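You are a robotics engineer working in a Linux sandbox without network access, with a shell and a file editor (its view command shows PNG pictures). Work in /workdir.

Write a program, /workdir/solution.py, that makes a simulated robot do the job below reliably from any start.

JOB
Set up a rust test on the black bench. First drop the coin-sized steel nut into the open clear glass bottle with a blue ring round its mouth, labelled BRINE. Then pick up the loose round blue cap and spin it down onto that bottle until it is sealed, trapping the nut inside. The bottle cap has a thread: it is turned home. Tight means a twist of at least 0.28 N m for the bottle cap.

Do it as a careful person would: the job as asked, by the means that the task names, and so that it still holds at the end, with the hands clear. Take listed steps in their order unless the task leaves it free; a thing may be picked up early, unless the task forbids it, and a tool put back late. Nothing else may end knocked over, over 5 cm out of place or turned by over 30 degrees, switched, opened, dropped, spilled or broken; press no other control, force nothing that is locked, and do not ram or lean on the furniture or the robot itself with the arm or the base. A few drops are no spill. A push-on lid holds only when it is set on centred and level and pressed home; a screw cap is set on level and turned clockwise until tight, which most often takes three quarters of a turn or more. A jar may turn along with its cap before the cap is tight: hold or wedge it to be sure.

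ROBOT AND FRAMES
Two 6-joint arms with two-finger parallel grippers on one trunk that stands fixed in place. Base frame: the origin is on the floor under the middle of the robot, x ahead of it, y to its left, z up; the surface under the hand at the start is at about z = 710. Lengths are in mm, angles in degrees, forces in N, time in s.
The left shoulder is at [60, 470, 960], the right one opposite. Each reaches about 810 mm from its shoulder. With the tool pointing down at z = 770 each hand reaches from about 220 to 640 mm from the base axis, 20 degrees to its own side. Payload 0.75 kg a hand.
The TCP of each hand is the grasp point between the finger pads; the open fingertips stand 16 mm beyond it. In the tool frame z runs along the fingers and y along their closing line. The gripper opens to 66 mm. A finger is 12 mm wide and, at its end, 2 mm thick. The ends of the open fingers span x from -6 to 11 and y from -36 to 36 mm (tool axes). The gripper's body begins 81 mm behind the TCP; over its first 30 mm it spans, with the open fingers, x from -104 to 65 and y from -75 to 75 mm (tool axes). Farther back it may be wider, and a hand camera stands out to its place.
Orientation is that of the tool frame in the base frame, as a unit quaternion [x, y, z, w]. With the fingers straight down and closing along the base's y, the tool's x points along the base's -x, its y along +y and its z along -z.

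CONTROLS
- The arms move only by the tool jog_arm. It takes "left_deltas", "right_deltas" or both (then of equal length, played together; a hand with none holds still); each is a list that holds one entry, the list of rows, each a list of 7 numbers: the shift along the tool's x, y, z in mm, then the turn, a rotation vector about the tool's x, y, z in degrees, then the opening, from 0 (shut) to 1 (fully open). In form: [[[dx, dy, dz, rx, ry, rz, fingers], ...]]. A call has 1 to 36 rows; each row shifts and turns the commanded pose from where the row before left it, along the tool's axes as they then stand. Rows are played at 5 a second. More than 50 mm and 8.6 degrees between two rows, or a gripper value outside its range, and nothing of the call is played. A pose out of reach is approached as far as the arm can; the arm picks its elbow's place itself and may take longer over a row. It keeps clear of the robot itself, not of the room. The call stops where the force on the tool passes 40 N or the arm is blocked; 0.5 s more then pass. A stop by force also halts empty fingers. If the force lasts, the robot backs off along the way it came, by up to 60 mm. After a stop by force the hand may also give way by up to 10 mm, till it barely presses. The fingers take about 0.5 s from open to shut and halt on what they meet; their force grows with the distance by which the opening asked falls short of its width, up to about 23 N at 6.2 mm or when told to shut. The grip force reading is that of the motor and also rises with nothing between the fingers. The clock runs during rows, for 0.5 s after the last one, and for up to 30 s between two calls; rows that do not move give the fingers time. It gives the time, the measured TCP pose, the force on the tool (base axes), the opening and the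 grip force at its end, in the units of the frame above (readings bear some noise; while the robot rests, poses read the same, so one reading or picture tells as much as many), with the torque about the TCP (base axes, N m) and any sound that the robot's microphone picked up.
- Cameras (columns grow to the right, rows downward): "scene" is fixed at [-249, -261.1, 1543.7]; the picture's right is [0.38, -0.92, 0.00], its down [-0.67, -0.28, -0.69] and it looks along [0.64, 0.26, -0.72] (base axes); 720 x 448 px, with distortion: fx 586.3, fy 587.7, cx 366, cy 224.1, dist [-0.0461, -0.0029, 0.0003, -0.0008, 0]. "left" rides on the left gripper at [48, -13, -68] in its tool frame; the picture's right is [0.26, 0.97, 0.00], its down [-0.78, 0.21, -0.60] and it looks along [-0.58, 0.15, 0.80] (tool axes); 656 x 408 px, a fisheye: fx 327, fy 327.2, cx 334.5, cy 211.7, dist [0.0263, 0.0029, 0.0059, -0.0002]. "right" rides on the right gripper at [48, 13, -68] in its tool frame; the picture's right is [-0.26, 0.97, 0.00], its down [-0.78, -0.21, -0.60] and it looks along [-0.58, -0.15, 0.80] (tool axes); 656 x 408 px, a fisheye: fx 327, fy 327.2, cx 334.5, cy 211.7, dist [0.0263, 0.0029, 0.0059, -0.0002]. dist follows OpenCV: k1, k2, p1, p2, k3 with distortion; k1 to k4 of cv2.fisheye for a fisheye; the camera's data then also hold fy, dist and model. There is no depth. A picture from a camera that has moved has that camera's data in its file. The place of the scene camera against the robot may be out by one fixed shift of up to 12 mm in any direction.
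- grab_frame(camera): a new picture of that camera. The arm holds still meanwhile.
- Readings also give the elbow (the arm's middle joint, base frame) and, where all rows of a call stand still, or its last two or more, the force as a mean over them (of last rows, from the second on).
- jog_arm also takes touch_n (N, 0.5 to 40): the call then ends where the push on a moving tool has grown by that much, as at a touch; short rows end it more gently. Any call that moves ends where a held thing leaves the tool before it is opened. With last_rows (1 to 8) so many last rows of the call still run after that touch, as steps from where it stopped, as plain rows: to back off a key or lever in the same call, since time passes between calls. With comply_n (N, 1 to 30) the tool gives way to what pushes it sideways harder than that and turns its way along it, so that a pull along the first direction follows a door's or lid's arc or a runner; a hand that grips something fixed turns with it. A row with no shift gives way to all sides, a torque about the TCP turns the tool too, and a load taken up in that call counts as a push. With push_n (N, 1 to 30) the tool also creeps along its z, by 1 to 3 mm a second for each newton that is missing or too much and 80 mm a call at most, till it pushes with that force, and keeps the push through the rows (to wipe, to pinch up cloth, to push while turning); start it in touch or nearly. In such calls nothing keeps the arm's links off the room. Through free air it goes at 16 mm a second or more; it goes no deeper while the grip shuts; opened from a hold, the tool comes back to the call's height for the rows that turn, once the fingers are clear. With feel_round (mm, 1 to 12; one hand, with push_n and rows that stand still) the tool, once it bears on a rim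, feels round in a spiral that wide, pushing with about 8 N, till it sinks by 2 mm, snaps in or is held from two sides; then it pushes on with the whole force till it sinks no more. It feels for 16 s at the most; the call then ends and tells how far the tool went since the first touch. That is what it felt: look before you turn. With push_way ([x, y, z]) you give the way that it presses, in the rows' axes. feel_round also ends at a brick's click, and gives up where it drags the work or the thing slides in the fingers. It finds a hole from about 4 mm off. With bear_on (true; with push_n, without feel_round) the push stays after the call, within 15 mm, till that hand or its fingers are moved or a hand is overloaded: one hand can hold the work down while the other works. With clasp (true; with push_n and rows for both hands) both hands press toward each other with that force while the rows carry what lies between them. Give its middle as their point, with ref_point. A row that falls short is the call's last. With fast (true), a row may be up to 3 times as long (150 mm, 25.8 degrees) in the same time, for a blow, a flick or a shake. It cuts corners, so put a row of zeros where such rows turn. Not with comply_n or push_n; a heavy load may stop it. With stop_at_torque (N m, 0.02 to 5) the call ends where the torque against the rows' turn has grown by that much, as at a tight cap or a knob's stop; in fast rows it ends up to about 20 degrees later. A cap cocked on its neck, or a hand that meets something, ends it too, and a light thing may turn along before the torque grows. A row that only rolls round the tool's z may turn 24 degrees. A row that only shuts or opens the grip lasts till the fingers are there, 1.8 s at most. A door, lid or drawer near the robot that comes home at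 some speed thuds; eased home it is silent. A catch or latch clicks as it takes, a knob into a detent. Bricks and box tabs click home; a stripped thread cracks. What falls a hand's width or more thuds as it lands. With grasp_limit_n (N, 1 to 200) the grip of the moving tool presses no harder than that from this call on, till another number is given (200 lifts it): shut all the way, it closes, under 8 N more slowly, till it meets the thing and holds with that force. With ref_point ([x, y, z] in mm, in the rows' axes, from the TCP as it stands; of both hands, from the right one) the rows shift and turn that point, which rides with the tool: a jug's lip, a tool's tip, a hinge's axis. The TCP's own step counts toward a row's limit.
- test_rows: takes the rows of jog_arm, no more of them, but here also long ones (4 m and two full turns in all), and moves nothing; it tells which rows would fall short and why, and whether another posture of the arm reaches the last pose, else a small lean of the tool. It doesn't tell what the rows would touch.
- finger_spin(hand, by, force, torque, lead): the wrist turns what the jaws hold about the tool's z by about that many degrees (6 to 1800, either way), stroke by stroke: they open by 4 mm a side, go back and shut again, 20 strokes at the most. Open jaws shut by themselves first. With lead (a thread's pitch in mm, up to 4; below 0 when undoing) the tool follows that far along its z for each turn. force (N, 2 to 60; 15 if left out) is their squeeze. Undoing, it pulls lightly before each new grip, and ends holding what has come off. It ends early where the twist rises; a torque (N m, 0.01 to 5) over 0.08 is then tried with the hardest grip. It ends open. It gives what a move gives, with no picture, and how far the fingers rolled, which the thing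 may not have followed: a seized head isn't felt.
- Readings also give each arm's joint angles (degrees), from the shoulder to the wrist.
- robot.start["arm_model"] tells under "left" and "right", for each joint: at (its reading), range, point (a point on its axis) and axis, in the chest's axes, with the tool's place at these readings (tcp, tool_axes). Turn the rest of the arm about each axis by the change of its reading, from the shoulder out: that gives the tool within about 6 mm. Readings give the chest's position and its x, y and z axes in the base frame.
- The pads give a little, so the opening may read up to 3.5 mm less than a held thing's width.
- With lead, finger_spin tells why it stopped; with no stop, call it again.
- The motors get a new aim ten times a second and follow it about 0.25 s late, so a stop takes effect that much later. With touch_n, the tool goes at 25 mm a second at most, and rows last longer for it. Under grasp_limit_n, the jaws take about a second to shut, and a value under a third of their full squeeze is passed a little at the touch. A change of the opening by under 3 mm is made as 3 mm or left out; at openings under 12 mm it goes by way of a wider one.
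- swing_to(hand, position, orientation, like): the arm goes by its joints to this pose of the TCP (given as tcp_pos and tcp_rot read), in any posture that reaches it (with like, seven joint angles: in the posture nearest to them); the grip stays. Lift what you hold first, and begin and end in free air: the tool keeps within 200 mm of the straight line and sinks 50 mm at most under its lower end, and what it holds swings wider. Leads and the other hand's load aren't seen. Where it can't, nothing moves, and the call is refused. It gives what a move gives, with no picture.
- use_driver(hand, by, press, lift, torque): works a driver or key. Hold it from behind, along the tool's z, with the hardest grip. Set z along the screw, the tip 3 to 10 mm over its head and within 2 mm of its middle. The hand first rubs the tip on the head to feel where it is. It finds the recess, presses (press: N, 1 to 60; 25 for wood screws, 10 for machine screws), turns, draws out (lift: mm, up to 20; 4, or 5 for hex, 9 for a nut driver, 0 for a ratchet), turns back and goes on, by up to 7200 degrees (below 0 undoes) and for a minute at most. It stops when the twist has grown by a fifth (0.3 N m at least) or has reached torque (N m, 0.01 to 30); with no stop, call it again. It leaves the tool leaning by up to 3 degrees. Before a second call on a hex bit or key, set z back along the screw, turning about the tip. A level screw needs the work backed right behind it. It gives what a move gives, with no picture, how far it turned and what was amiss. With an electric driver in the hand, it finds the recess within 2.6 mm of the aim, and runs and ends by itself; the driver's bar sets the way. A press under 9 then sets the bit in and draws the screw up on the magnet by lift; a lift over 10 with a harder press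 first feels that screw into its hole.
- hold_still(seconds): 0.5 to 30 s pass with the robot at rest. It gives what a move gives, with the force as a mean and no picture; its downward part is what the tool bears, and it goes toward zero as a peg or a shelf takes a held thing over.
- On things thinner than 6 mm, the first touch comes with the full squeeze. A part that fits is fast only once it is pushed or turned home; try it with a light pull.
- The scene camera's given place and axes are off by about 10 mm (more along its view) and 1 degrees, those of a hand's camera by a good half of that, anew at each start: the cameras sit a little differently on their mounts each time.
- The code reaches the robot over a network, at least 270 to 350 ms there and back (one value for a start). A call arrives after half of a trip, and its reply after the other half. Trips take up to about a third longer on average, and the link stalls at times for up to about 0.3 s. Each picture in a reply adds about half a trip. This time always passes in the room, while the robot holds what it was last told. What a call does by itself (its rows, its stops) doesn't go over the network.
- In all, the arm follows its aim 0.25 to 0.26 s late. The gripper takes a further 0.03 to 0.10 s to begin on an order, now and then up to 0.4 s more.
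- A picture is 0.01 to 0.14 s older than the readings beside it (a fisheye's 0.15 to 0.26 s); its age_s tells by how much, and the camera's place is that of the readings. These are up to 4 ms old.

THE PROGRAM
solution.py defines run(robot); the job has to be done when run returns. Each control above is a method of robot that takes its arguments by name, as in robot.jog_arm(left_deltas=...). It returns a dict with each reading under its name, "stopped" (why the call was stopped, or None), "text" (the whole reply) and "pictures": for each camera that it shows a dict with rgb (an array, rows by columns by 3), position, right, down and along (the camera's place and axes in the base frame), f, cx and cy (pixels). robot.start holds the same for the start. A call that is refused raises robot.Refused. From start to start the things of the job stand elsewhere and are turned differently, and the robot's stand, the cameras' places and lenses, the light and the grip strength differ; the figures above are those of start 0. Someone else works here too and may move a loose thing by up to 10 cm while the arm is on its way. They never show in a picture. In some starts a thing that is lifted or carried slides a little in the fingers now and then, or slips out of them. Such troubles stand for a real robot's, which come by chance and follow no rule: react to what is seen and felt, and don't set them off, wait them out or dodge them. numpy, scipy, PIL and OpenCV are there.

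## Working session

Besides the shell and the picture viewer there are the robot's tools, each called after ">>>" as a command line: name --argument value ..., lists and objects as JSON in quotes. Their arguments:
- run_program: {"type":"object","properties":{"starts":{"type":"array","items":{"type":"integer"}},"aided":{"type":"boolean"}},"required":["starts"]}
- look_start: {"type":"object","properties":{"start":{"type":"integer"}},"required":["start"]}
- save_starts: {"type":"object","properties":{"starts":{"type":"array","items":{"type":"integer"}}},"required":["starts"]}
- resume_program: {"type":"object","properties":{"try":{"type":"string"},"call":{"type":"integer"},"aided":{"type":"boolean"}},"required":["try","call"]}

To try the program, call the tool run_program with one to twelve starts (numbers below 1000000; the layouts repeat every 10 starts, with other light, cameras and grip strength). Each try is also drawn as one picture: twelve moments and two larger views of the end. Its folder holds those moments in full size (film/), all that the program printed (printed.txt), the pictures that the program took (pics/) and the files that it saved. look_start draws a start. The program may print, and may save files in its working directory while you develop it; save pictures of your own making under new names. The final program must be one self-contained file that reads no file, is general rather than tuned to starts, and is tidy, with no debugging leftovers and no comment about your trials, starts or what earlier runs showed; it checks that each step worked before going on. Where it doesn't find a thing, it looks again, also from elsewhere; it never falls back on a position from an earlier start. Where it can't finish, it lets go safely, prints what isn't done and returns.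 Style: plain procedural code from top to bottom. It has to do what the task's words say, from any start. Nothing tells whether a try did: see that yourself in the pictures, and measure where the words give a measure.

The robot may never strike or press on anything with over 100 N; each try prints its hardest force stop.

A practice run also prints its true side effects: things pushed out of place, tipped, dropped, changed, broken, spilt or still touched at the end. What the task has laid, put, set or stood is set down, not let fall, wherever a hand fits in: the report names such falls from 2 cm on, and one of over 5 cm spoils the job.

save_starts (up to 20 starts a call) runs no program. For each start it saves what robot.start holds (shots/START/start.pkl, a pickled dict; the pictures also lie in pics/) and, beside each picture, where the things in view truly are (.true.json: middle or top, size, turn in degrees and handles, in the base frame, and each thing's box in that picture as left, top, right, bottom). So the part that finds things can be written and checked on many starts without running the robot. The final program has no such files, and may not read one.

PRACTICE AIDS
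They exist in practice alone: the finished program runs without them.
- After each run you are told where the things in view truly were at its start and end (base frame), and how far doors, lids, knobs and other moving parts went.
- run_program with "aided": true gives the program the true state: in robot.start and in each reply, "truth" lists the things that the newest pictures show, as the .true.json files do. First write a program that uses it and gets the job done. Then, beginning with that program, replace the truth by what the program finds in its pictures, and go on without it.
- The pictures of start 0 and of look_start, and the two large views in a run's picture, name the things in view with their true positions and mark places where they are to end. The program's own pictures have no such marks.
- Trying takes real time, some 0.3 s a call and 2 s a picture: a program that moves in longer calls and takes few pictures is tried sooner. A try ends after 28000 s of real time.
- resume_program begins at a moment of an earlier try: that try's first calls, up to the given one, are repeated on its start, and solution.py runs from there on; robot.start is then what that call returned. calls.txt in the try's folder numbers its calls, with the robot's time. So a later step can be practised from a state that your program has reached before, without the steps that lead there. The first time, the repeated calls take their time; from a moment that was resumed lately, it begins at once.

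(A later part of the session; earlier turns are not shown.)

View /workdir/pics/m0.png

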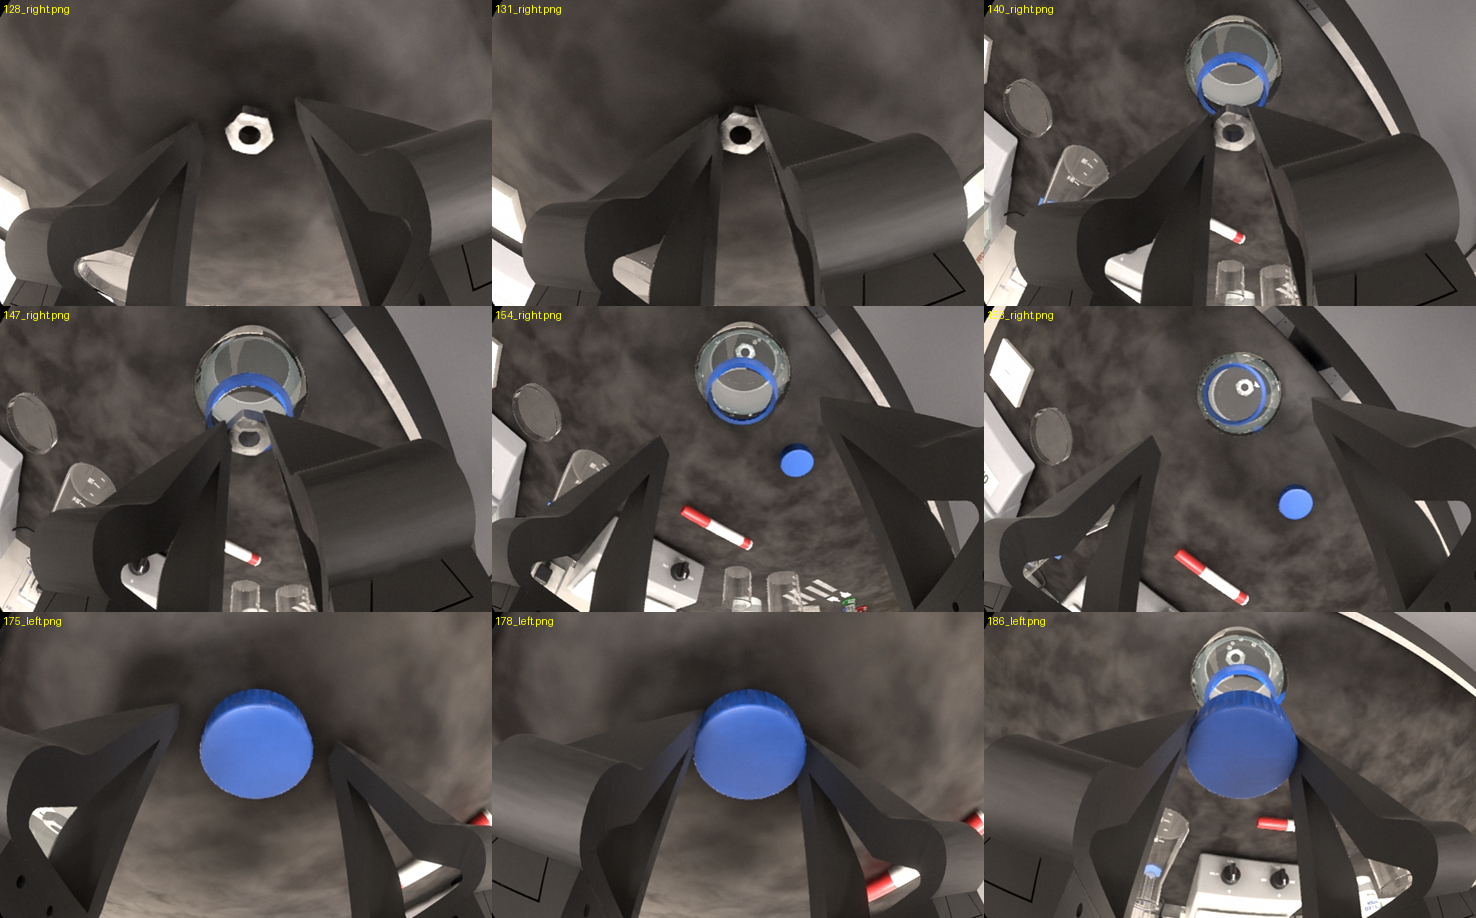

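```bash
cd /workdir; ls; ls runs dev; cat dev/p1_base.py
```

```text
dev
pics
runs
shots
solution.py
start0
dev:
__pycache__
devtools.py
fitm.py
fitm2.py
head.py
lib.py
mont.py
p1_base.py
p2_see.py
p3_act.py
slam.py
t1.py
t2.py
t3.py
t4.py
t5.py
t6.py

runs:
002_start0
003_start0
004_start0
004_start2
005_start0
006_start1
007_start1
008_start1
"""Drop the steel nut into the BRINE bottle, then screw the blue cap down on it.

The arms' readings are some degrees off, so the program first measures each arm against the
bench with its hand camera. All places below are true places, in mm, in the frame so found.
"""
import cv2
import numpy as np
from scipy.optimize import least_squares
from scipy.spatial import cKDTree
from scipy.spatial.transform import Rotation

HANDS = ("left", "right")
BENCH = 710.0
UP = np.array([0.0, 0.0, 1.0])
TIP = 16.0                       # the fingertips stand this far beyond the TCP
FULL_WIDTH = 66.0
WRIST = 200.0                    # from the wrist's middle to the TCP
EASY_STRETCH, LONGEST_STRETCH = 560.0, 592.0     # from the shoulder to the wrist
CLEAR_Z = 897.0                  # a TCP at this height passes over the glassware
NUT_WIDTH, NUT_HEIGHT = 16.0, 8.0
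CAP_RADIUS, CAP_HEIGHT = 21.0, 16.0
RING_RADIUS, RING_Z = 21.0, BENCH + 124
BOTTLE_RADIUS, MOUTH_Z = 35.0, BENCH + 140

JOINTS = [0, 1, 3, 4, 5, 6]      # the joints that move, among the seven readings
PLAY = np.array([0.05, 0.5, 0.22, 0, 0, 0])          # half of each joint's friction band, degrees
RELUCTANCE = np.array([6, 3.5, 5, 0.3, 0.3, 0.1])    # the last millimetre is left to the wrist

# An arm's errors: joint offsets (6), base shift (3), base tilt (2), camera shift (3) and turn (3).
ERROR_SPREAD = np.array([1.5, 1.5, 1.5, 4, 4, 4, 8, 8, 6, 0.4, 0.4, 6, 6, 8, 0.7, 0.7, 0.7])
VIEW_SPREAD = np.array([0.4, 0.4, 0.4, 0.08, 0.08, 0.08])

MAP_STEP = 1.25
MAP_X, MAP_Y = np.meshgrid(np.arange(130, 630, MAP_STEP), np.arange(-430, 430, MAP_STEP), indexing="ij")
MAP = np.dstack([MAP_X, MAP_Y, np.full_like(MAP_X, BENCH)]).astype(np.float32)


class Unfinished(Exception):
    """A step could not be done; the text says which."""


# ---------------------------------------------------------------- geometry

def turn(degrees):
    return cv2.Rodrigues(np.radians(np.asarray(degrees, float)))[0]


def turn_of(rotation):
    return np.degrees(Rotation.from_matrix(rotation).as_rotvec())


def frame(place=(0, 0, 0), rotation=np.eye(3)):
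    pose = np.eye(4)
    pose[:3, :3], pose[:3, 3] = rotation, place
    return pose


def shifted(pose, shift):
    return frame(pose[:3, 3] + shift, pose[:3, :3])


def carry(pose, points):
    return np.asarray(points) @ pose[:3, :3].T + pose[:3, 3]


def unit(vectors):
    return vectors / np.linalg.norm(vectors, axis=-1, keepdims=True)


def cross_matrices(vectors):
    return np.cross(np.eye(3), vectors[:, None, :])


def pointing_down(yaw, pitch=0.0, roll=0.0):
    """Fingers down, the camera looking toward the heading yaw; pitch swings the tips back from it."""
    return turn([0, 0, yaw]) @ np.diag([-1.0, 1.0, -1.0]) @ turn([0, pitch, 0]) @ turn([roll, 0, 0])


# ---------------------------------------------------------------- the arms

def read_pose(reading, hand):
    return frame(reading[hand + "_tcp_pos"], Rotation.from_quat(reading[hand + "_tcp_rot"]).as_matrix())


def camera_pose(picture):
    axes = np.array([picture["right"], picture["down"], picture["along"]]).T
    return frame(picture["position"], Rotation.from_matrix(axes).as_matrix())


def describe_arm(start, hand):
    model = start["arm_model"][hand]
    chest = np.array(start["chest position"], float)
    points = np.array(model["point"])[JOINTS] + chest
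    return {
        "hand": hand,
        "side": 1 if hand == "left" else -1,
        "at": np.array(model["at"])[JOINTS],
        "range": np.array(model["range"])[JOINTS],
        "points": points,
        "axes": unit(np.array(model["axis"])[JOINTS]),
        "tool": frame(model["tcp"] + chest, Rotation.from_matrix(np.array(model["tool_axes"]).T).as_matrix()),
        "mount": np.linalg.inv(read_pose(start, hand)) @ camera_pose(start["pictures"][hand]),
        "errors": np.zeros(len(ERROR_SPREAD)),
        "slack": np.zeros(6),
        "grip": 1.0,
        "q": np.array(model["at"])[JOINTS],
    }


def chain(arm, q):
    """The tool's pose, and each joint's axis and a point on it, at the joint angles q."""
    pose, axes, points = np.eye(4), [], []
    for axis, point, angle in zip(arm["axes"], arm["points"], q - arm["at"]):
        axes.append(pose[:3, :3] @ axis)
        points.append(carry(pose, point))
        rotation = turn(axis * angle)
        pose = pose @ frame(point - rotation @ point, rotation)
    return pose @ arm["tool"], np.array(axes), np.array(points)


def solve_joints(arm, pose, q):
    """The joint angles near q that put the tool at pose, or as near to it as they get."""
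    q = q.copy()
    for _ in range(80):
        now, axes, points = chain(arm, q)
        miss = np.r_[pose[:3, 3] - now[:3, 3], WRIST * np.radians(turn_of(pose[:3, :3] @ now[:3, :3].T))]
        if np.linalg.norm(miss) < 0.005:
            break
        slope = np.c_[np.cross(axes, now[:3, 3] - points), WRIST * axes].T
        step = np.degrees(np.linalg.solve(slope.T @ slope + 9 * np.eye(6), slope.T @ miss))
        q += step * min(1.0, 12 / np.abs(step).max())
    return q


def base_error(arm):
    rotation, shoulder = turn([*arm["errors"][9:11], 0]), arm["points"][1]
    return frame(shoulder - rotation @ shoulder + arm["errors"][6:9], rotation)


def true_tool(arm, q=None):
    return base_error(arm) @ chain(arm, (arm["q"] if q is None else q) + arm["errors"][:6])[0]


def true_mount(arm):
    return frame(arm["mount"][:3, 3] + arm["errors"][11:14], turn(arm["errors"][14:17]) @ arm["mount"][:3, :3])


def joints_for(arm, pose):
    """The joint readings at which the tool truly stands at pose."""
    offsets = arm["errors"][:6]
    q = solve_joints(arm, np.linalg.inv(base_error(arm)) @ pose, arm["q"] + offsets) - offsets
    return (q + 180) % 360 - 180


def stretch(arm, pose):
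    """How far the wrist is from the shoulder with the tool at pose."""
    return np.linalg.norm(carry(pose, [0, 0, -WRIST]) - carry(base_error(arm), arm["points"][1]))


def call(job, control, **arguments):
    """Use a control of the robot and take up its readings."""
    reading = job["reading"] = getattr(job["robot"], control)(**arguments)
    for hand in HANDS:
        arm = job[hand]
        arm["q"] = solve_joints(arm, read_pose(reading, hand), np.array(reading[hand + "_joint angles"])[JOINTS])
    return reading


def settle(job, arm):
    """Wait till the arm stands still."""
    for _ in range(10):
        before = true_tool(arm)
        call(job, "hold_still", seconds=0.6)
        if np.abs(carry(true_tool(arm), [0, 0, -100]) - carry(before, [0, 0, -100])).max() < 0.35:
            break


def rows_between(start, end, count, grip):
    """Rows that lead straight from one pose to another, easing in and out."""
    shift, spin = end[:3, 3] - start[:3, 3], turn_of(start[:3, :3].T @ end[:3, :3])
    rows, rotation = [], start[:3, :3]
    for share in np.diff((1 - np.cos(np.linspace(0, np.pi, count + 1))) / 2):
        rows.append([*(rotation.T @ shift * share).tolist(), *(spin * share).tolist(), grip])
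        rotation = rotation @ turn(spin * share)
    return rows


def drive(job, arm, goal, count, **options):
    """One call toward the joint readings goal. The friction bands are taken up first, so all joints start together."""
    q = arm["q"]
    slack = np.where(np.abs(goal - q) > 0.06, np.sign(goal - q) * PLAY, arm["slack"])
    taut = chain(arm, q + slack)[0]
    rows = rows_between(chain(arm, q + arm["slack"])[0], taut, 1, arm["grip"])
    rows += rows_between(taut, chain(arm, goal + slack)[0], count, arm["grip"]) + [[0, 0, 0, 0, 0, 0, arm["grip"]]]
    reading = call(job, "jog_arm", **{arm["hand"] + "_deltas": [rows]}, **options)
    moved = arm["q"] - q
    arm["slack"] = np.where(np.abs(moved) > 0.5, np.sign(moved) * PLAY, np.clip(goal + slack - arm["q"], -PLAY, PLAY))
    return reading["stopped"]


def step_to(job, arm, pose, speed, **options):
    """One call straight toward pose, at up to speed (mm/s); a long way is only begun."""
    now, roll = true_tool(arm), joints_for(arm, pose)[5] - arm["q"][5]
    if abs(roll) > 140:
        pose = pose @ frame(rotation=turn([0, 0, arm["side"] * (roll - np.sign(roll) * 120)]))
    shift, spin = pose[:3, 3] - now[:3, 3], turn_of(now[:3, :3].T @ pose[:3, :3])
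    distance = np.linalg.norm(shift)
    count = max(7.9 * distance / speed, np.linalg.norm(spin) / 4.5, min(6, 1.5 * np.sqrt(distance)), 1)
    share = min(1.0, 34 / count)
    goal = joints_for(arm, frame(now[:3, 3] + share * shift, now[:3, :3] @ turn(share * spin)))
    return drive(job, arm, goal, min(34, int(np.ceil(count))), **options)


def miss_of(arm, pose):
    """The shift (mm) and the turn (degrees) that still part the tool from pose."""
    now = true_tool(arm)
    return np.r_[pose[:3, 3] - now[:3, 3], turn_of(pose[:3, :3] @ now[:3, :3].T)]


def move(job, arm, pose, within=8.0, speed=90.0):
    """Take the tool straight to pose; a degree counts as two millimetres."""
    stops = 0
    for _ in range(14):
        if np.linalg.norm(miss_of(arm, pose) * [1, 1, 1, 2, 2, 2]) < within:
            return
        stops += bool(step_to(job, arm, pose, speed / (1 + stops)))
        if stops > 3:
            break
    if np.linalg.norm(miss_of(arm, pose) * [1, 1, 1, 2, 2, 2]) > 2 * within + 4:
        raise Unfinished("the %s arm did not get where it had to go" % arm["hand"])


def place(job, arm, pose, across=0.5, height=1.2, speed=40.0):
    """Take the tool to pose and trim till it is within the given bounds, if it can be."""
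    move(job, arm, pose, 4.0, speed)
    weights = np.array([1, 1, 0.6, 1, 1, 0.3])
    for attempt in range(14):
        miss, ease = miss_of(arm, pose), 1 + attempt / 12
        if np.hypot(*miss[:2]) < across * ease and abs(miss[2]) < height * ease and np.hypot(*miss[3:5]) < 0.7 * ease:
            return
        tool, axes, points = chain(arm, arm["q"] + arm["errors"][:6])
        slope = weights[:, None] * np.c_[np.radians(np.cross(axes, tool[:3, 3] - points)), axes].T
        change = np.linalg.solve(slope.T @ slope + np.diag(RELUCTANCE ** 2), slope.T @ (weights * miss))
        drive(job, arm, arm["q"] + 0.85 * change, 1)


def set_grip(job, arm, width, **options):
    """Open or shut the fingers toward a width; gives the width they then have."""
    arm["grip"] = float(np.clip(width / FULL_WIDTH, 0, 1))
    rows = [[0, 0, 0, 0, 0, 0, arm["grip"]]] * 4
    return call(job, "jog_arm", **{arm["hand"] + "_deltas": [rows]}, **options)[arm["hand"] + "_gripper_width"]


# ---------------------------------------------------------------- the hand cameras

def to_pixels(picture, points):
    """Where points, given in the camera's axes, lie in the fisheye picture."""
    across = np.hypot(points[..., 0], points[..., 1]) + 1e-9
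    angle = np.arctan2(across, points[..., 2])
    scale = angle * np.polyval([*picture["dist"][::-1], 1], angle ** 2) / across
    return np.stack([picture["cx"] + picture["f"] * scale * points[..., 0],
                     picture["cy"] + picture["fy"] * scale * points[..., 1]], -1)


def to_rays(picture, pixels):
    """The lines of sight of pixels, in the camera's axes."""
    x, y = (pixels[..., 0] - picture["cx"]) / picture["f"], (pixels[..., 1] - picture["cy"]) / picture["fy"]
    angle = bent = np.hypot(x, y) + 1e-9
    for _ in range(8):
        angle = bent / np.polyval([*picture["dist"][::-1], 1], angle ** 2)
    return np.stack([np.sin(angle) * x / bent, np.sin(angle) * y / bent, np.cos(angle)], -1)


def view_pose(job, view):
    """Where the camera truly was for a view."""
    arm = job[view["hand"]]
    pose = true_tool(arm, view["q"]) @ true_mount(arm)
    return frame(pose[:3, 3] + view["nudge"][:3], turn(view["nudge"][3:]) @ pose[:3, :3])


def on_level(pose, rays, z):
    """Where lines of sight from a camera at pose meet the level z."""
    ways = rays @ pose[:3, :3].T
    return pose[:3, 3] + ways * ((z - pose[2, 3]) / np.minimum(ways[..., 2], -1e-3))[..., None]


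def unhidden(job, view, margin):
    """A mask of the picture's pixels that the hand's own fingers do not cover."""
    mask = np.ones(view["rgb"].shape[:2], np.uint8)
    to_camera = np.linalg.inv(true_mount(job[view["hand"]]))
    sections = [(TIP, -6, 6, 2.5), (-35, -17, 17, 20), (-55, -22, 22, 36), (-85, -26, 26, 42)]
    for side in (1, -1):
        corners = [[[x, side * (view["width"] / 2 + y), z] for x in (back, front) for y in (0, thick)]
                   for z, back, front, thick in sections]
        for near, far in zip(corners, corners[1:]):
            pixels = to_pixels(view, carry(to_camera, near + far))
            cv2.fillConvexPoly(mask, cv2.convexHull(pixels.round().astype(np.int32)), 0)
    return cv2.erode(mask, np.ones((2 * margin + 1, 2 * margin + 1), np.uint8))


def take_view(job, arm):
    settle(job, arm)
    picture = job["robot"].grab_frame(camera=arm["hand"])["pictures"][arm["hand"]]
    return dict(picture, hand=arm["hand"], q=arm["q"], nudge=np.zeros(6),
                width=job["reading"][arm["hand"] + "_gripper_width"])


# ---------------------------------------------------------------- measuring the arms against the bench

def map_bench(job, view):
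    """Lay the view flat on the bench and bring out the mottling of the bare bench top."""
    pose = view["mapped_from"] = view_pose(job, view)
    height = pose[2, 3] - BENCH
    light = np.log(view["rgb"].astype(np.float32).mean(2) + 8)
    smooth, free = cv2.GaussianBlur(light, (0, 0), 1.5), unhidden(job, view, 12)
    pixels = to_pixels(view, (MAP - pose[:3, 3]) @ pose[:3, :3]).astype(np.float32)
    near = np.linalg.norm(MAP[..., :2] - pose[:2, 3], axis=-1) < 1.5 * height
    near &= cv2.remap(free, pixels, None, cv2.INTER_NEAREST) > 0
    level = np.percentile(cv2.remap(smooth, pixels, None, cv2.INTER_NEAREST)[near], 35) if near.any() else 0
    bare = cv2.erode((np.abs(smooth - level) < 0.58).astype(np.uint8), np.ones((7, 7), np.uint8))
    mask = (near & (cv2.remap(bare, pixels, None, cv2.INTER_NEAREST) > 0)).astype(np.float32)
    blurred = cv2.GaussianBlur(light, (0, 0), float(np.clip(0.5 * MAP_STEP * view["f"] / height, 0.3, 2)))
    flat = cv2.remap(blurred, pixels, None, cv2.INTER_LINEAR) * mask
    fine, coarse = (cv2.GaussianBlur(flat, (0, 0), s) / (cv2.GaussianBlur(mask, (0, 0), s) + 1e-4) for s in (1.2, 6))
    view["map"] = np.clip(128 + 700 * (fine - coarse) * mask, 0, 255).astype(np.uint8)
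    view["bare"] = mask.astype(np.uint8)


def map_rays(view, spots):
    pose = view["mapped_from"]
    places = MAP[0, 0] + np.c_[spots[:, 1], spots[:, 0], np.zeros(len(spots))] * MAP_STEP
    return unit((places - pose[:3, 3]) @ pose[:3, :3])


def match_roughly(first, second):
    """Spots of the bench that two maps share, however far the maps are out of register."""
    for view in (first, second):
        if "features" not in view:
            inner = cv2.erode(view["bare"], np.ones((7, 7), np.uint8))
            spots, codes = cv2.SIFT_create(1500, contrastThreshold=0.02).detectAndCompute(view["map"], inner)
            view["features"] = np.array([spot.pt for spot in spots], np.float32), codes
    (spots_a, codes_a), (spots_b, codes_b) = first["features"], second["features"]
    if min(len(spots_a), len(spots_b)) < 20:
        return None
    pairs = [a for a, b in cv2.BFMatcher().knnMatch(codes_a, codes_b, k=2) if a.distance < 0.85 * b.distance]
    a, b = spots_a[[pair.queryIdx for pair in pairs]], spots_b[[pair.trainIdx for pair in pairs]]
    close = np.linalg.norm(a - b, axis=1) * MAP_STEP < 100
    if close.sum() < 12:
        return None
    fitting = cv2.findHomography(a[close], b[close], cv2.RANSAC, 2.0)[1].ravel() > 0
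    return (a[close][fitting], b[close][fitting]) if fitting.sum() >= 12 else None


def match_closely(first, second):
    """Spots of the bench that two maps share, to a fraction of a millimetre."""
    shared = cv2.blur((first["bare"] & second["bare"]).astype(np.float32), (25, 25))
    a = np.argwhere(shared[::14, ::14] > 0.9)[:, ::-1].astype(np.float32) * 14
    if len(a) < 10:
        return None
    b, tracked, _ = cv2.calcOpticalFlowPyrLK(first["map"], second["map"], a, None, winSize=(25, 25), maxLevel=1)
    alike = np.array([
        found and cv2.matchTemplate(cv2.getRectSubPix(first["map"], (25, 25), here),
                                    cv2.getRectSubPix(second["map"], (25, 25), there),
                                    cv2.TM_CCOEFF_NORMED)[0, 0] > 0.62
        for here, there, found in zip(a.tolist(), b.tolist(), tracked.ravel() > 0)], bool)
    return (a[alike], b[alike]) if alike.sum() >= 10 else None


def link_views(job, index, matcher, count):
    """Match a view with the earlier ones that overlap it most."""
    views = job["views"]
    overlaps = [np.count_nonzero(views[index]["bare"] & other["bare"]) for other in views[:index]]
    for other in np.argsort(overlaps)[::-1][:count]:
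        spots = matcher(views[index], views[other])
        if spots is not None:
            job["links"].append((index, other, map_rays(views[index], spots[0]), map_rays(views[other], spots[1])))


def camera_slopes(job, view, pose):
    """How a view's camera shifts (mm) and turns (radians) with each of its arm's errors."""
    arm = job[view["hand"]]
    base = base_error(arm)
    tool, axes, points = chain(arm, view["q"] + arm["errors"][:6])
    tool_axes, place = (base @ tool)[:3, :3].T, pose[:3, 3]
    axes = np.r_[axes @ base[:3, :3].T, np.eye(3)[:2], tool_axes]
    pivots = np.r_[carry(base, points[[0, 1, 2, 3, 4, 5, 1, 1]]), [place] * 3]
    turns = np.radians(np.c_[np.cross(axes, place - pivots), axes])
    return np.r_[turns[:6], np.eye(6)[:3], turns[6:8], np.c_[tool_axes, np.zeros((3, 3))], turns[8:]].T


def fit_arms(job, rounds, slackness=1.0):
    """Fit both arms' errors so that all views agree on one level bench top."""
    views, size, noise = job["views"], len(ERROR_SPREAD), 0.003
    own = np.diag([1, 1, 1, *np.radians([1, 1, 1])])
    for round_ in range(rounds):
        poses = [view_pose(job, view) for view in views]
        slopes = np.zeros((len(views), 6, 2 * size + 6 * len(views)))
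        for i, view in enumerate(views):
            first = size * HANDS.index(view["hand"])
            slopes[i, :, first:first + size] = camera_slopes(job, view, poses[i])
            slopes[i, :, 2 * size + 6 * i:2 * size + 6 * i + 6] = own
        values = np.concatenate([job[hand]["errors"] for hand in HANDS] + [view["nudge"] for view in views])
        trust = np.concatenate([ERROR_SPREAD ** -2.0] * 2 + [
            VIEW_SPREAD ** -2.0 / (1 + np.sum((view["nudge"] / VIEW_SPREAD) ** 2) / 30) for view in views])
        normal, pull = np.diag(trust), trust * values
        cutoff = noise * max(1.0, slackness * 0.5 ** round_)
        for i, j, rays_i, rays_j in job["links"]:
            spots = on_level(poses[i], rays_i, BENCH)
            ways, sights = spots - poses[i][:3, 3], spots - poses[j][:3, 3]
            lengths = np.linalg.norm(sights, axis=1)[:, None]
            sights, seen = sights / lengths, rays_j @ poses[j][:3, :3].T
            across = (np.eye(3) - sights[:, :, None] * sights[:, None, :]) / lengths[:, None]
            along = across @ (np.eye(3) - (ways / ways[:, 2:])[:, :, None] * UP)
            slope = np.concatenate([along, -along @ cross_matrices(ways), -across, cross_matrices(seen)], 2)
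            weights = noise ** -2 / (1 + np.sum((sights - seen) ** 2, 1) / cutoff ** 2)
            weighted = (slope * weights[:, None, None]).reshape(-1, 12).T
            both = np.r_[slopes[i], slopes[j]]
            normal += both.T @ (weighted @ slope.reshape(-1, 12)) @ both
            pull += both.T @ (weighted @ (sights - seen).ravel())
        values -= np.linalg.solve(normal, pull)
        for hand, errors in zip(HANDS, values[:2 * size].reshape(2, size)):
            job[hand]["errors"] = errors
        for view, nudge in zip(views, values[2 * size:].reshape(-1, 6)):
            view["nudge"] = nudge


def parking(arm):
    return frame([300, 300 * arm["side"], 1010], pointing_down(0))


def outlooks(arm):
    """Poses high over the bench from which the hand's camera sees all of it, in many postures."""
    side = arm["side"]
    return [frame([x, side * y, z], pointing_down(side * yaw, pitch, side * roll)) for x, y, z, yaw, pitch, roll in (
        (310, 260, 970, 0, 18, 0), (400, 250, 955, -90, 10, 0), (300, 130, 950, 0, 20, 0), (310, 110, 950, 60, 0, 0),
        (290, 50, 945, 0, 5, 0), (330, 90, 950, -45, -20, 0), (330, 130, 955, -70, 0, -20),
        (340, 130, 950, -90, 22, 0), (380, 40, 950, -90, -25, 0), (330, 110, 955, -100, 0, 20),
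        (400, 100, 945, -150, 0, 0), (310, 60, 945, -90, 0, 0))]


def measure_arms(job):
    """Picture the bench from many postures of each arm and fit the arms' errors."""
    for hand in HANDS:
        move(job, job[hand], parking(job[hand]), within=25)
    for hand in HANDS:
        arm = job[hand]
        for pose in outlooks(arm):
            move(job, arm, pose, within=25)
            job["views"].append(take_view(job, arm))
        move(job, arm, parking(arm), within=25)
    for matcher, slackness in ((match_roughly, 30), (match_closely, 4), (match_closely, 1)):
        job["links"] = []
        for index, view in enumerate(job["views"]):
            map_bench(job, view)
            link_views(job, index, matcher, 8)
        fit_arms(job, 10, slackness)


def look(job, arm):
    """Take a view, and refine the arm's measure with the bench that it shows."""
    view = take_view(job, arm)
    map_bench(job, view)
    job["views"].append(view)
    link_views(job, len(job["views"]) - 1, match_closely, 6)
    fit_arms(job, 5, 4)
    return view
```

```bash
cd /workdir; cat dev/p2_see.py; cat dev/p3_act.py; cat dev/head.py; cat dev/devtools.py; cat solution.py
```

```text
# ---------------------------------------------------------------- finding the things

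def blue_mask(view):
    """The strongly blue pixels, with the camera's colour cast taken out."""
    if "blue" not in view:
        rgb = cv2.GaussianBlur(view["rgb"].astype(np.float32), (0, 0), 0.7)
        grey = np.median(rgb[::4, ::4].reshape(-1, 3), axis=0) + 2
        red, _, blue = np.moveaxis(rgb * grey.mean() / grey, 2, 0)
        view["blue"] = ((blue - red) / (blue + red + 30) > 0.2).astype(np.uint8)
    return view["blue"]


def blue_outlines(job, view):
    """The lines of sight along the free edge of each blue patch, and how much of the patch is hollow."""
    mask = blue_mask(view)
    free = unhidden(job, view, 3)
    free[:2], free[-2:], free[:, :2], free[:, -2:] = 0, 0, 0, 0
    for contour in cv2.findContours(mask, cv2.RETR_EXTERNAL, cv2.CHAIN_APPROX_NONE)[0]:
        edge = contour[:, 0]
        edge = edge[free[edge[:, 1], edge[:, 0]] > 0]
        if len(edge) >= 50:
            hull = cv2.fillConvexPoly(np.zeros_like(mask), cv2.convexHull(contour), 1)
            yield to_rays(view, edge.astype(float)), 1 - mask[hull > 0].mean()


def passing(camera, rays, shape):
    """Where lines of sight pass closest to the axis of a short cylinder, in the cylinder's own axes.

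    A shape is the middle of its top (x, y, z), its tilt (about x and y), its radius and its height.
    """
    local = np.linalg.inv(frame(shape[:3], turn([*shape[3:5], 0]))) @ camera
    top, foot = (on_level(local, rays, z)[:, :2] for z in (0, -shape[6]))
    span = foot - top
    share = np.clip(-np.sum(top * span, 1) / (np.sum(span ** 2, 1) + 1e-9), 0, 1)
    return top + share[:, None] * span


def fit_round(camera, rays, guess, spread):
    """Fit a short cylinder to an outline. Gives its shape and the share of its round that the outline bears out."""
    guess, spread = np.array(guess, float), np.array(spread, float)
    pixel = np.linalg.norm(camera[:3, 3] - guess[:3]) / 327

    def gaps(shape):
        return (np.linalg.norm(passing(camera, rays, shape), axis=1) - shape[5]) / pixel - 0.5

    def misfit(shape, scale):
        gap = gaps(shape)
        return np.r_[np.sign(gap) * scale / 2 * np.sqrt(np.log1p((gap / scale) ** 2)), (shape - guess) / spread]

    shape = guess
    for scale in (8, 1.5):
        shape = least_squares(misfit, shape, args=(scale,), x_scale=np.minimum(spread, 3), max_nfev=25).x
    fitting = np.abs(gaps(shape)) < 1.3 + 0.4 / pixel
    spots = passing(camera, rays[fitting], shape)
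    sectors = np.unique(np.floor(np.arctan2(spots[:, 1], spots[:, 0]) * 12 / np.pi))
    return shape, len(sectors) / 24 * min(1.0, fitting.mean() / 0.7)


def find_round(job, view, z, radius, height, hollow):
    """The level blue discs (or rings) of this size whose top is at z: shapes and scores."""
    camera, found = view_pose(job, view), []
    for rays, emptiness in blue_outlines(job, view):
        spots = on_level(camera, rays, z - height / 2)[:, :2]
        middle, span = (spots.min(0) + spots.max(0)) / 2, np.ptp(spots, axis=0).max()
        if (emptiness > 0.35) != hollow or not 1.2 * radius < span < 4.5 * radius:
            continue
        shape, score = fit_round(camera, rays, [*middle, z, 0, 0, radius, height],
                                 [50, 50, 0.03, 0.02, 0.02, 0.2, height / 10])
        if score > 0.6 and abs(shape[5] - radius) < 1.5:
            found.append((shape, score))
    return found


def find_caps(job, view):
    return find_round(job, view, BENCH + CAP_HEIGHT, CAP_RADIUS, CAP_HEIGHT - 2, False)


def find_rings(job, view):
    return find_round(job, view, RING_Z + 0.75, RING_RADIUS, 1.5, True)


def flatten(view, camera, image, middle, z, reach, step):
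    """The picture laid flat on the level z, in a square round middle."""
    offsets = np.arange(-reach, reach + step / 2, step)
    x, y = np.meshgrid(middle[0] + offsets, middle[1] + offsets, indexing="ij")
    pixels = to_pixels(view, (np.dstack([x, y, np.full_like(x, z)]) - camera[:3, 3]) @ camera[:3, :3])
    return cv2.remap(image, pixels.astype(np.float32), None, cv2.INTER_LINEAR), offsets


def find_nuts(job, view):
    """The small bright six-sided things with a dark hole that lie alone on the bench: (x, y, z, heading) and scores."""
    camera, top, found = view_pose(job, view), BENCH + NUT_HEIGHT, []
    grey = view["rgb"].min(2).astype(np.float32)
    smooth = cv2.GaussianBlur(grey, (0, 0), 0.8)
    ground = cv2.medianBlur(smooth.astype(np.uint8), 101).astype(np.float32)
    ground = np.minimum(ground, np.percentile(smooth, 60))
    count, _, boxes, middles = cv2.connectedComponentsWithStats((smooth > 1.6 * ground + 25).astype(np.uint8))
    for box, middle in zip(boxes[1:], middles[1:]):
        spot = on_level(camera, to_rays(view, middle), top)
        size = max(box[2:4]) * np.linalg.norm(spot - camera[:3, 3]) / view["f"]
        if box[4] < 25 or not 10 < size < 34 or np.linalg.norm(spot[:2] - camera[:2, 3]) > 1.7 * (camera[2, 3] - top):
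            continue
        flat, offsets = flatten(view, camera, grey, spot, top, 22, 0.4)
        x, y = np.meshgrid(offsets, offsets, indexing="ij")
        away = np.hypot(x, y)
        dark, bright = np.median(flat[(away > 14) & (away < 20)]), np.percentile(flat[away < 9], 75)
        lit = ((flat > (dark + bright) / 2) & (away < 15)).astype(np.uint8)
        if bright < 1.6 * dark + 25 or lit.sum() < 100:
            continue
        body = cv2.fillConvexPoly(np.zeros_like(lit), cv2.convexHull(cv2.findNonZero(lit)), 1) > 0
        centre = np.array([x[body].mean(), y[body].mean()])
        around = (x - centre[0]) + 1j * (y - centre[1])
        model = (np.abs(around) < 8.5) & (np.abs(around) > 4.3)
        score = np.corrcoef(flat[away < 18], model[away < 18])[0, 1]
        hole = flat[np.abs(around) < 3].mean()
        if score > 0.68 and 150 < body.sum() * 0.16 < 340 and hole < dark + 0.6 * (bright - dark):
            corners = np.degrees(np.angle(np.sum(around[body] ** 6))) / 6
            found.append((np.r_[spot[:2] + centre, top, corners], score))
    return found


def map_clutter(job):
    """Mark where the bench is not bare. What all views agree on lies or stands there."""
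    layers, coarse = [], MAP[::4, ::4]
    for view in job["views"]:
        pose = view_pose(job, view)
        pixels = to_pixels(view, (coarse - pose[:3, 3]) @ pose[:3, :3]).astype(np.float32)
        light = cv2.GaussianBlur(np.log(view["rgb"].astype(np.float32).mean(2) + 8), (0, 0), 1.5)
        flat, bare = cv2.remap(light, pixels, None, cv2.INTER_LINEAR), view["bare"][::4, ::4] > 0
        hidden = cv2.remap(unhidden(job, view, 12), pixels, None, cv2.INTER_NEAREST) == 0
        hidden |= np.linalg.norm(coarse[..., :2] - pose[:2, 3], axis=-1) > 1.5 * (pose[2, 3] - BENCH)
        if bare.any():
            layers.append(np.ma.array(flat - np.median(flat[bare]), mask=hidden))
    taken = (np.ma.median(np.ma.array(layers), axis=0).filled(1.0) > 0.36).astype(np.uint8)
    job["clutter"] = coarse[cv2.morphologyEx(taken, cv2.MORPH_OPEN, np.ones((2, 2), np.uint8)) > 0][:, :2]


def agreed(job, views, finder, least):
    """The place within reach that most views show for a thing, if at least so many do."""
    found = [shape for view in views for shape, _ in finder(job, view)
             if 170 < shape[0] < 620 and abs(shape[1]) < 450]
    if not found:
        return None
    found = np.array(found)
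    together = np.linalg.norm(found[:, None, :2] - found[None, :, :2], axis=2) < 7
    best = together[np.argmax(together.sum(1))]
    if best.sum() < least:
        return None
    return np.r_[np.median(found[best, :2], axis=0), found[best][-1, 2:]]


def nearest(found, place, reach):
    """Of the things found in a view, the one nearest to place, if it lies within reach of it."""
    near = [shape for shape, _ in found if np.linalg.norm(shape[:2] - place[:2]) < reach]
    return min(near, key=lambda shape: np.linalg.norm(shape[:2] - place[:2])) if near else None


# ---------------------------------------------------------------- getting about

FINDERS = {"nut": find_nuts, "cap": find_caps, "bottle": find_rings}


def rise(job, arm):
    """Lift the hand straight up, clear of the glassware."""
    now = true_tool(arm)
    if now[2, 3] < CLEAR_Z - 8:
        move(job, arm, shifted(now, UP * min(30, CLEAR_Z - now[2, 3])), speed=50)
        move(job, arm, shifted(now, UP * (CLEAR_Z - now[2, 3])))


def park(job, arm):
    rise(job, arm)
    move(job, arm, parking(arm), within=25)


def go_over(job, arm, pose):
    """Bring the hand over pose at a clear height, with the other hand out of the way."""
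    park(job, job[HANDS[arm["hand"] == "left"]])
    rise(job, arm)
    move(job, arm, shifted(pose, UP * max(0.0, CLEAR_Z - pose[2, 3])), within=6)


def search(job, arm, name):
    """Look for a thing from the outlooks, first from those that face its last known place."""
    for looker in (arm, job[HANDS[arm["hand"] == "left"]]):
        last = job[name] if job[name] is not None else np.array([350.0, 0.0, BENCH])

        def aside(pose):
            middle = on_level(pose @ true_mount(looker), unit(np.array([0, -0.3, 1])), last[2])
            return np.linalg.norm(middle[:2] - last[:2])

        for pose in sorted(outlooks(looker), key=aside)[:8]:
            go_over(job, looker, pose)
            found = agreed(job, [look(job, looker)], FINDERS[name], 1)
            if found is not None:
                job[name] = found
                return
    raise Unfinished("the %s is nowhere to be seen" % name)


# ---------------------------------------------------------------- choosing how to hold the hand

def box_points(x, y, z):
    return np.array(np.meshgrid(np.linspace(*x, 9), np.linspace(*y, 9), z)).reshape(3, -1).T


HAND_POINTS = np.r_[box_points((-104, 65), (-40, 40), (-81, -111)), box_points((-45, 45), (-75, 75), (-81, -111)),
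                    box_points((40, 65), (-25, 25), (-58,)), box_points((-24, 24), (-70, 70), (-55,)),
                    box_points((-16, 16), (-50, 50), (-25,)), box_points((-6, 11), (-36, 36), (TIP,))]


def gap_to_bottle(job, points):
    radius = np.interp(points[:, 2], [MOUTH_Z - 40, RING_Z], [BOTTLE_RADIUS, RING_RADIUS])
    aside = np.linalg.norm(points[:, :2] - job["bottle"][:2], axis=1) - radius
    return np.where(points[:, 2] > MOUTH_Z, np.hypot(np.maximum(aside, 0), points[:, 2] - MOUTH_Z), aside).min()


def gap_to_clutter(job, points):
    """The hand's distance from the other things on the bench, all taken to be as tall as the bottle."""
    clutter = job["clutter"]
    points = points[(points[:, 2] < MOUTH_Z + 15) & (points[:, 2] > BENCH + 25)]
    return cKDTree(clutter).query(points[:, :2])[0].min() if len(points) and len(clutter) else 100.0


def awkwardness(job, arm, pose, beside_bottle):
    """The cost of working at pose and coming down to it from above; infinite where that can't be done."""
    reach = max(stretch(arm, pose), stretch(arm, shifted(pose, UP * max(10.0, CLEAR_Z - pose[2, 3]))))
    roll = arm["side"] * (heading(pose[:3, :3]) - bearing(arm, carry(pose, [0, 0, -WRIST])))
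    roll = (roll + 180) % 360 - 180
    points = carry(pose, HAND_POINTS)
    gap = gap_to_bottle(job, points) if beside_bottle else 100.0
    if reach > LONGEST_STRETCH or abs(roll) > 160 or gap < 4 or points[HAND_POINTS[:, 2] < 0, 2].min() < BENCH + 10:
        return np.inf
    lean = np.degrees(np.arccos(np.clip(-pose[2, 2], -1, 1)))
    return (0.6 * lean + 0.05 * abs(roll) + max(0, reach - EASY_STRETCH)
            + 2 * max(0, 25 - gap) + max(0, 25 - gap_to_clutter(job, points)))


def heading(rotation):
    return np.degrees(np.arctan2(-rotation[0, 1], rotation[1, 1]))


def bearing(arm, point):
    x, y = point[:2] - arm["points"][1][:2]
    return np.degrees(np.arctan2(y, x))


def pinch_pose(middle, yaw, pitch, gap):
    """The pose that has a thing lying on the bench between the fingertips, which stay gap over the bench."""
    rotation = pointing_down(yaw, pitch)
    tips = np.r_[middle[:2], BENCH + gap + 6 * abs(np.sin(np.radians(pitch)))]
    tips[:2] += rotation[:2, 2] / rotation[2, 2] * (tips[2] - (BENCH + middle[2]) / 2)
    return frame(tips - TIP * rotation[:, 2], rotation)


def best_pinch(job, arm, name, yaws, pitches):
    """The least awkward way for a hand to pinch a thing: its cost, heading and pitch."""
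    return min((awkwardness(job, arm, pinch_pose(job[name], yaw, pitch, 2), True), yaw, pitch)
               for yaw in yaws for pitch in pitches)


def pick_up(job, arm, name, yaw, pitch, width):
    """Come down on a thing, looking on the way, and pinch it. Tells whether it is in the hand."""
    go_over(job, arm, pinch_pose(job[name], yaw, pitch, 2))
    set_grip(job, arm, width + 24)
    for height in (70, 25, 0):
        pose = pinch_pose(job[name], yaw, pitch, 1.5)
        if height:
            place(job, arm, shifted(pose, UP * height), 1.5, 3, 70)
        else:
            place(job, arm, shifted(pose, UP * 9), 1.0, 2)
            place(job, arm, pose, 0.5, 0.8, 20)
        seen = nearest(FINDERS[name](job, look(job, arm)), job[name], 150)
        if seen is None:
            search(job, arm, name)
            return False
        shift, job[name] = np.linalg.norm(seen[:2] - job[name][:2]), seen
        if shift > (6 if height else 2.5):
            return False
    held = set_grip(job, arm, 0)
    if not width - 5 < held < width + 4:
        set_grip(job, arm, width + 24)
        return False
    return True
import sys; sys.path.insert(0,'/workdir/dev')
for _f in ('p1_base','p2_see','p3_act'): exec(compile(open(f'/workdir/dev/{_f}.py').read(),_f,'exec'))
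from devtools import *
def resume(robot,path):
    job=pickle.load(open('/workdir/runs/'+path,'rb')); job['robot']=robot
    call(job,'hold_still',seconds=0.5)
    return job
def begin(robot):
    job={"robot":robot,"reading":robot.start,"views":[],"links":[]}
    for h in HANDS: job[h]=describe_arm(robot.start,h)
    measure_arms(job); map_clutter(job)
    for h in HANDS: say(h,job[h]['errors'])
    for n,f in FINDERS.items():
        job[n]=agreed(job,job['views'],f,3); say(n,job[n])
    for n,r in (('nut',20),('cap',35),('bottle',70)): job['clutter']=job['clutter'][np.linalg.norm(job['clutter']-job[n][:2],axis=1)>r]
    mark(job,'cal')
    return job
import pickle, os, time, numpy as np
np.set_printoptions(suppress=True,linewidth=200,precision=2)
class Logged:
    def __init__(s,robot):
        s.r=robot; s.start=robot.start; s.Refused=robot.Refused; s.log=[('start',{},robot.start)]
    def __getattr__(s,n):
        f=getattr(s.r,n)
        def g(**k):
            o=f(**k); s.log.append((n,k,o)); return o
        return g
    def save(s): pickle.dump(s.log,open('log.pkl','wb'))
    def truth(s):
        T={}
        for n,k,o in s.log:
            for t in o.get('truth',[]) or []: T[t['name']]=t
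        return T
def say(*a):
    with open('notes.txt','a') as f: print(*a,file=f)
def dump(job,name='job.pkl'):
    pickle.dump({k:v for k,v in job.items() if k!='robot'},open(name,'wb'))
def mark(job,name):
    n=len(job['robot'].log)-1
    say('MARK',name,'call',n); dump(job,f'job_{name}.pkl')
exec(open('/workdir/dev/head.py').read())
def run(robot):
    robot=Logged(robot)
    try:
        job=begin(robot)
        arm=job['right']
        for i in range(4):
            c,yaw,pitch=best_pinch(job,arm,'nut',job['nut'][3]+60*np.arange(6),(0,-12,12,-24,24)); say('nut plan',c,yaw,pitch)
            if pick_up(job,arm,'nut',yaw,pitch,16):break
        say(job['reading']['right_gripper_width'],true_tool(arm)[:3,3],job['nut'])
        look(job,arm)
        R=pointing_down(60)
        go_over(job,arm,frame([*job['bottle'][:2],CLEAR_Z],R))
        ring=nearest(find_rings(job,look(job,arm)),job['bottle'],120);say('ring',ring)
        place(job,arm,frame([*ring[:2],MOUTH_Z+TIP+4],R))
        look(job,arm)
        say(set_grip(job,arm,26),job['reading']['text'][-200:])
        rise(job,arm);set_grip(job,arm,66)
        look(job,arm)
        move(job,arm,frame([*(ring[:2]+[10,20]),CLEAR_Z+20],pointing_down(60,20)));look(job,arm)
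        arm=job['left']
        for i in range(4):
            c,yaw,pitch=best_pinch(job,arm,'cap',range(0,360,15),(0,)); say('cap plan',c,yaw,pitch)
            if pick_up(job,arm,'cap',yaw,pitch,42):break
        say(job['reading']['left_gripper_width'],true_tool(arm)[:3,3],job['cap'])
        look(job,arm)
        go_over(job,arm,frame([*job['bottle'][:2],CLEAR_Z],pointing_down(0)))
        ring=nearest(find_rings(job,look(job,arm)),job['bottle'],120);say('ring',ring)
        if ring is not None: job['bottle']=ring
        mark(job,'hover')
    finally: robot.save()
```

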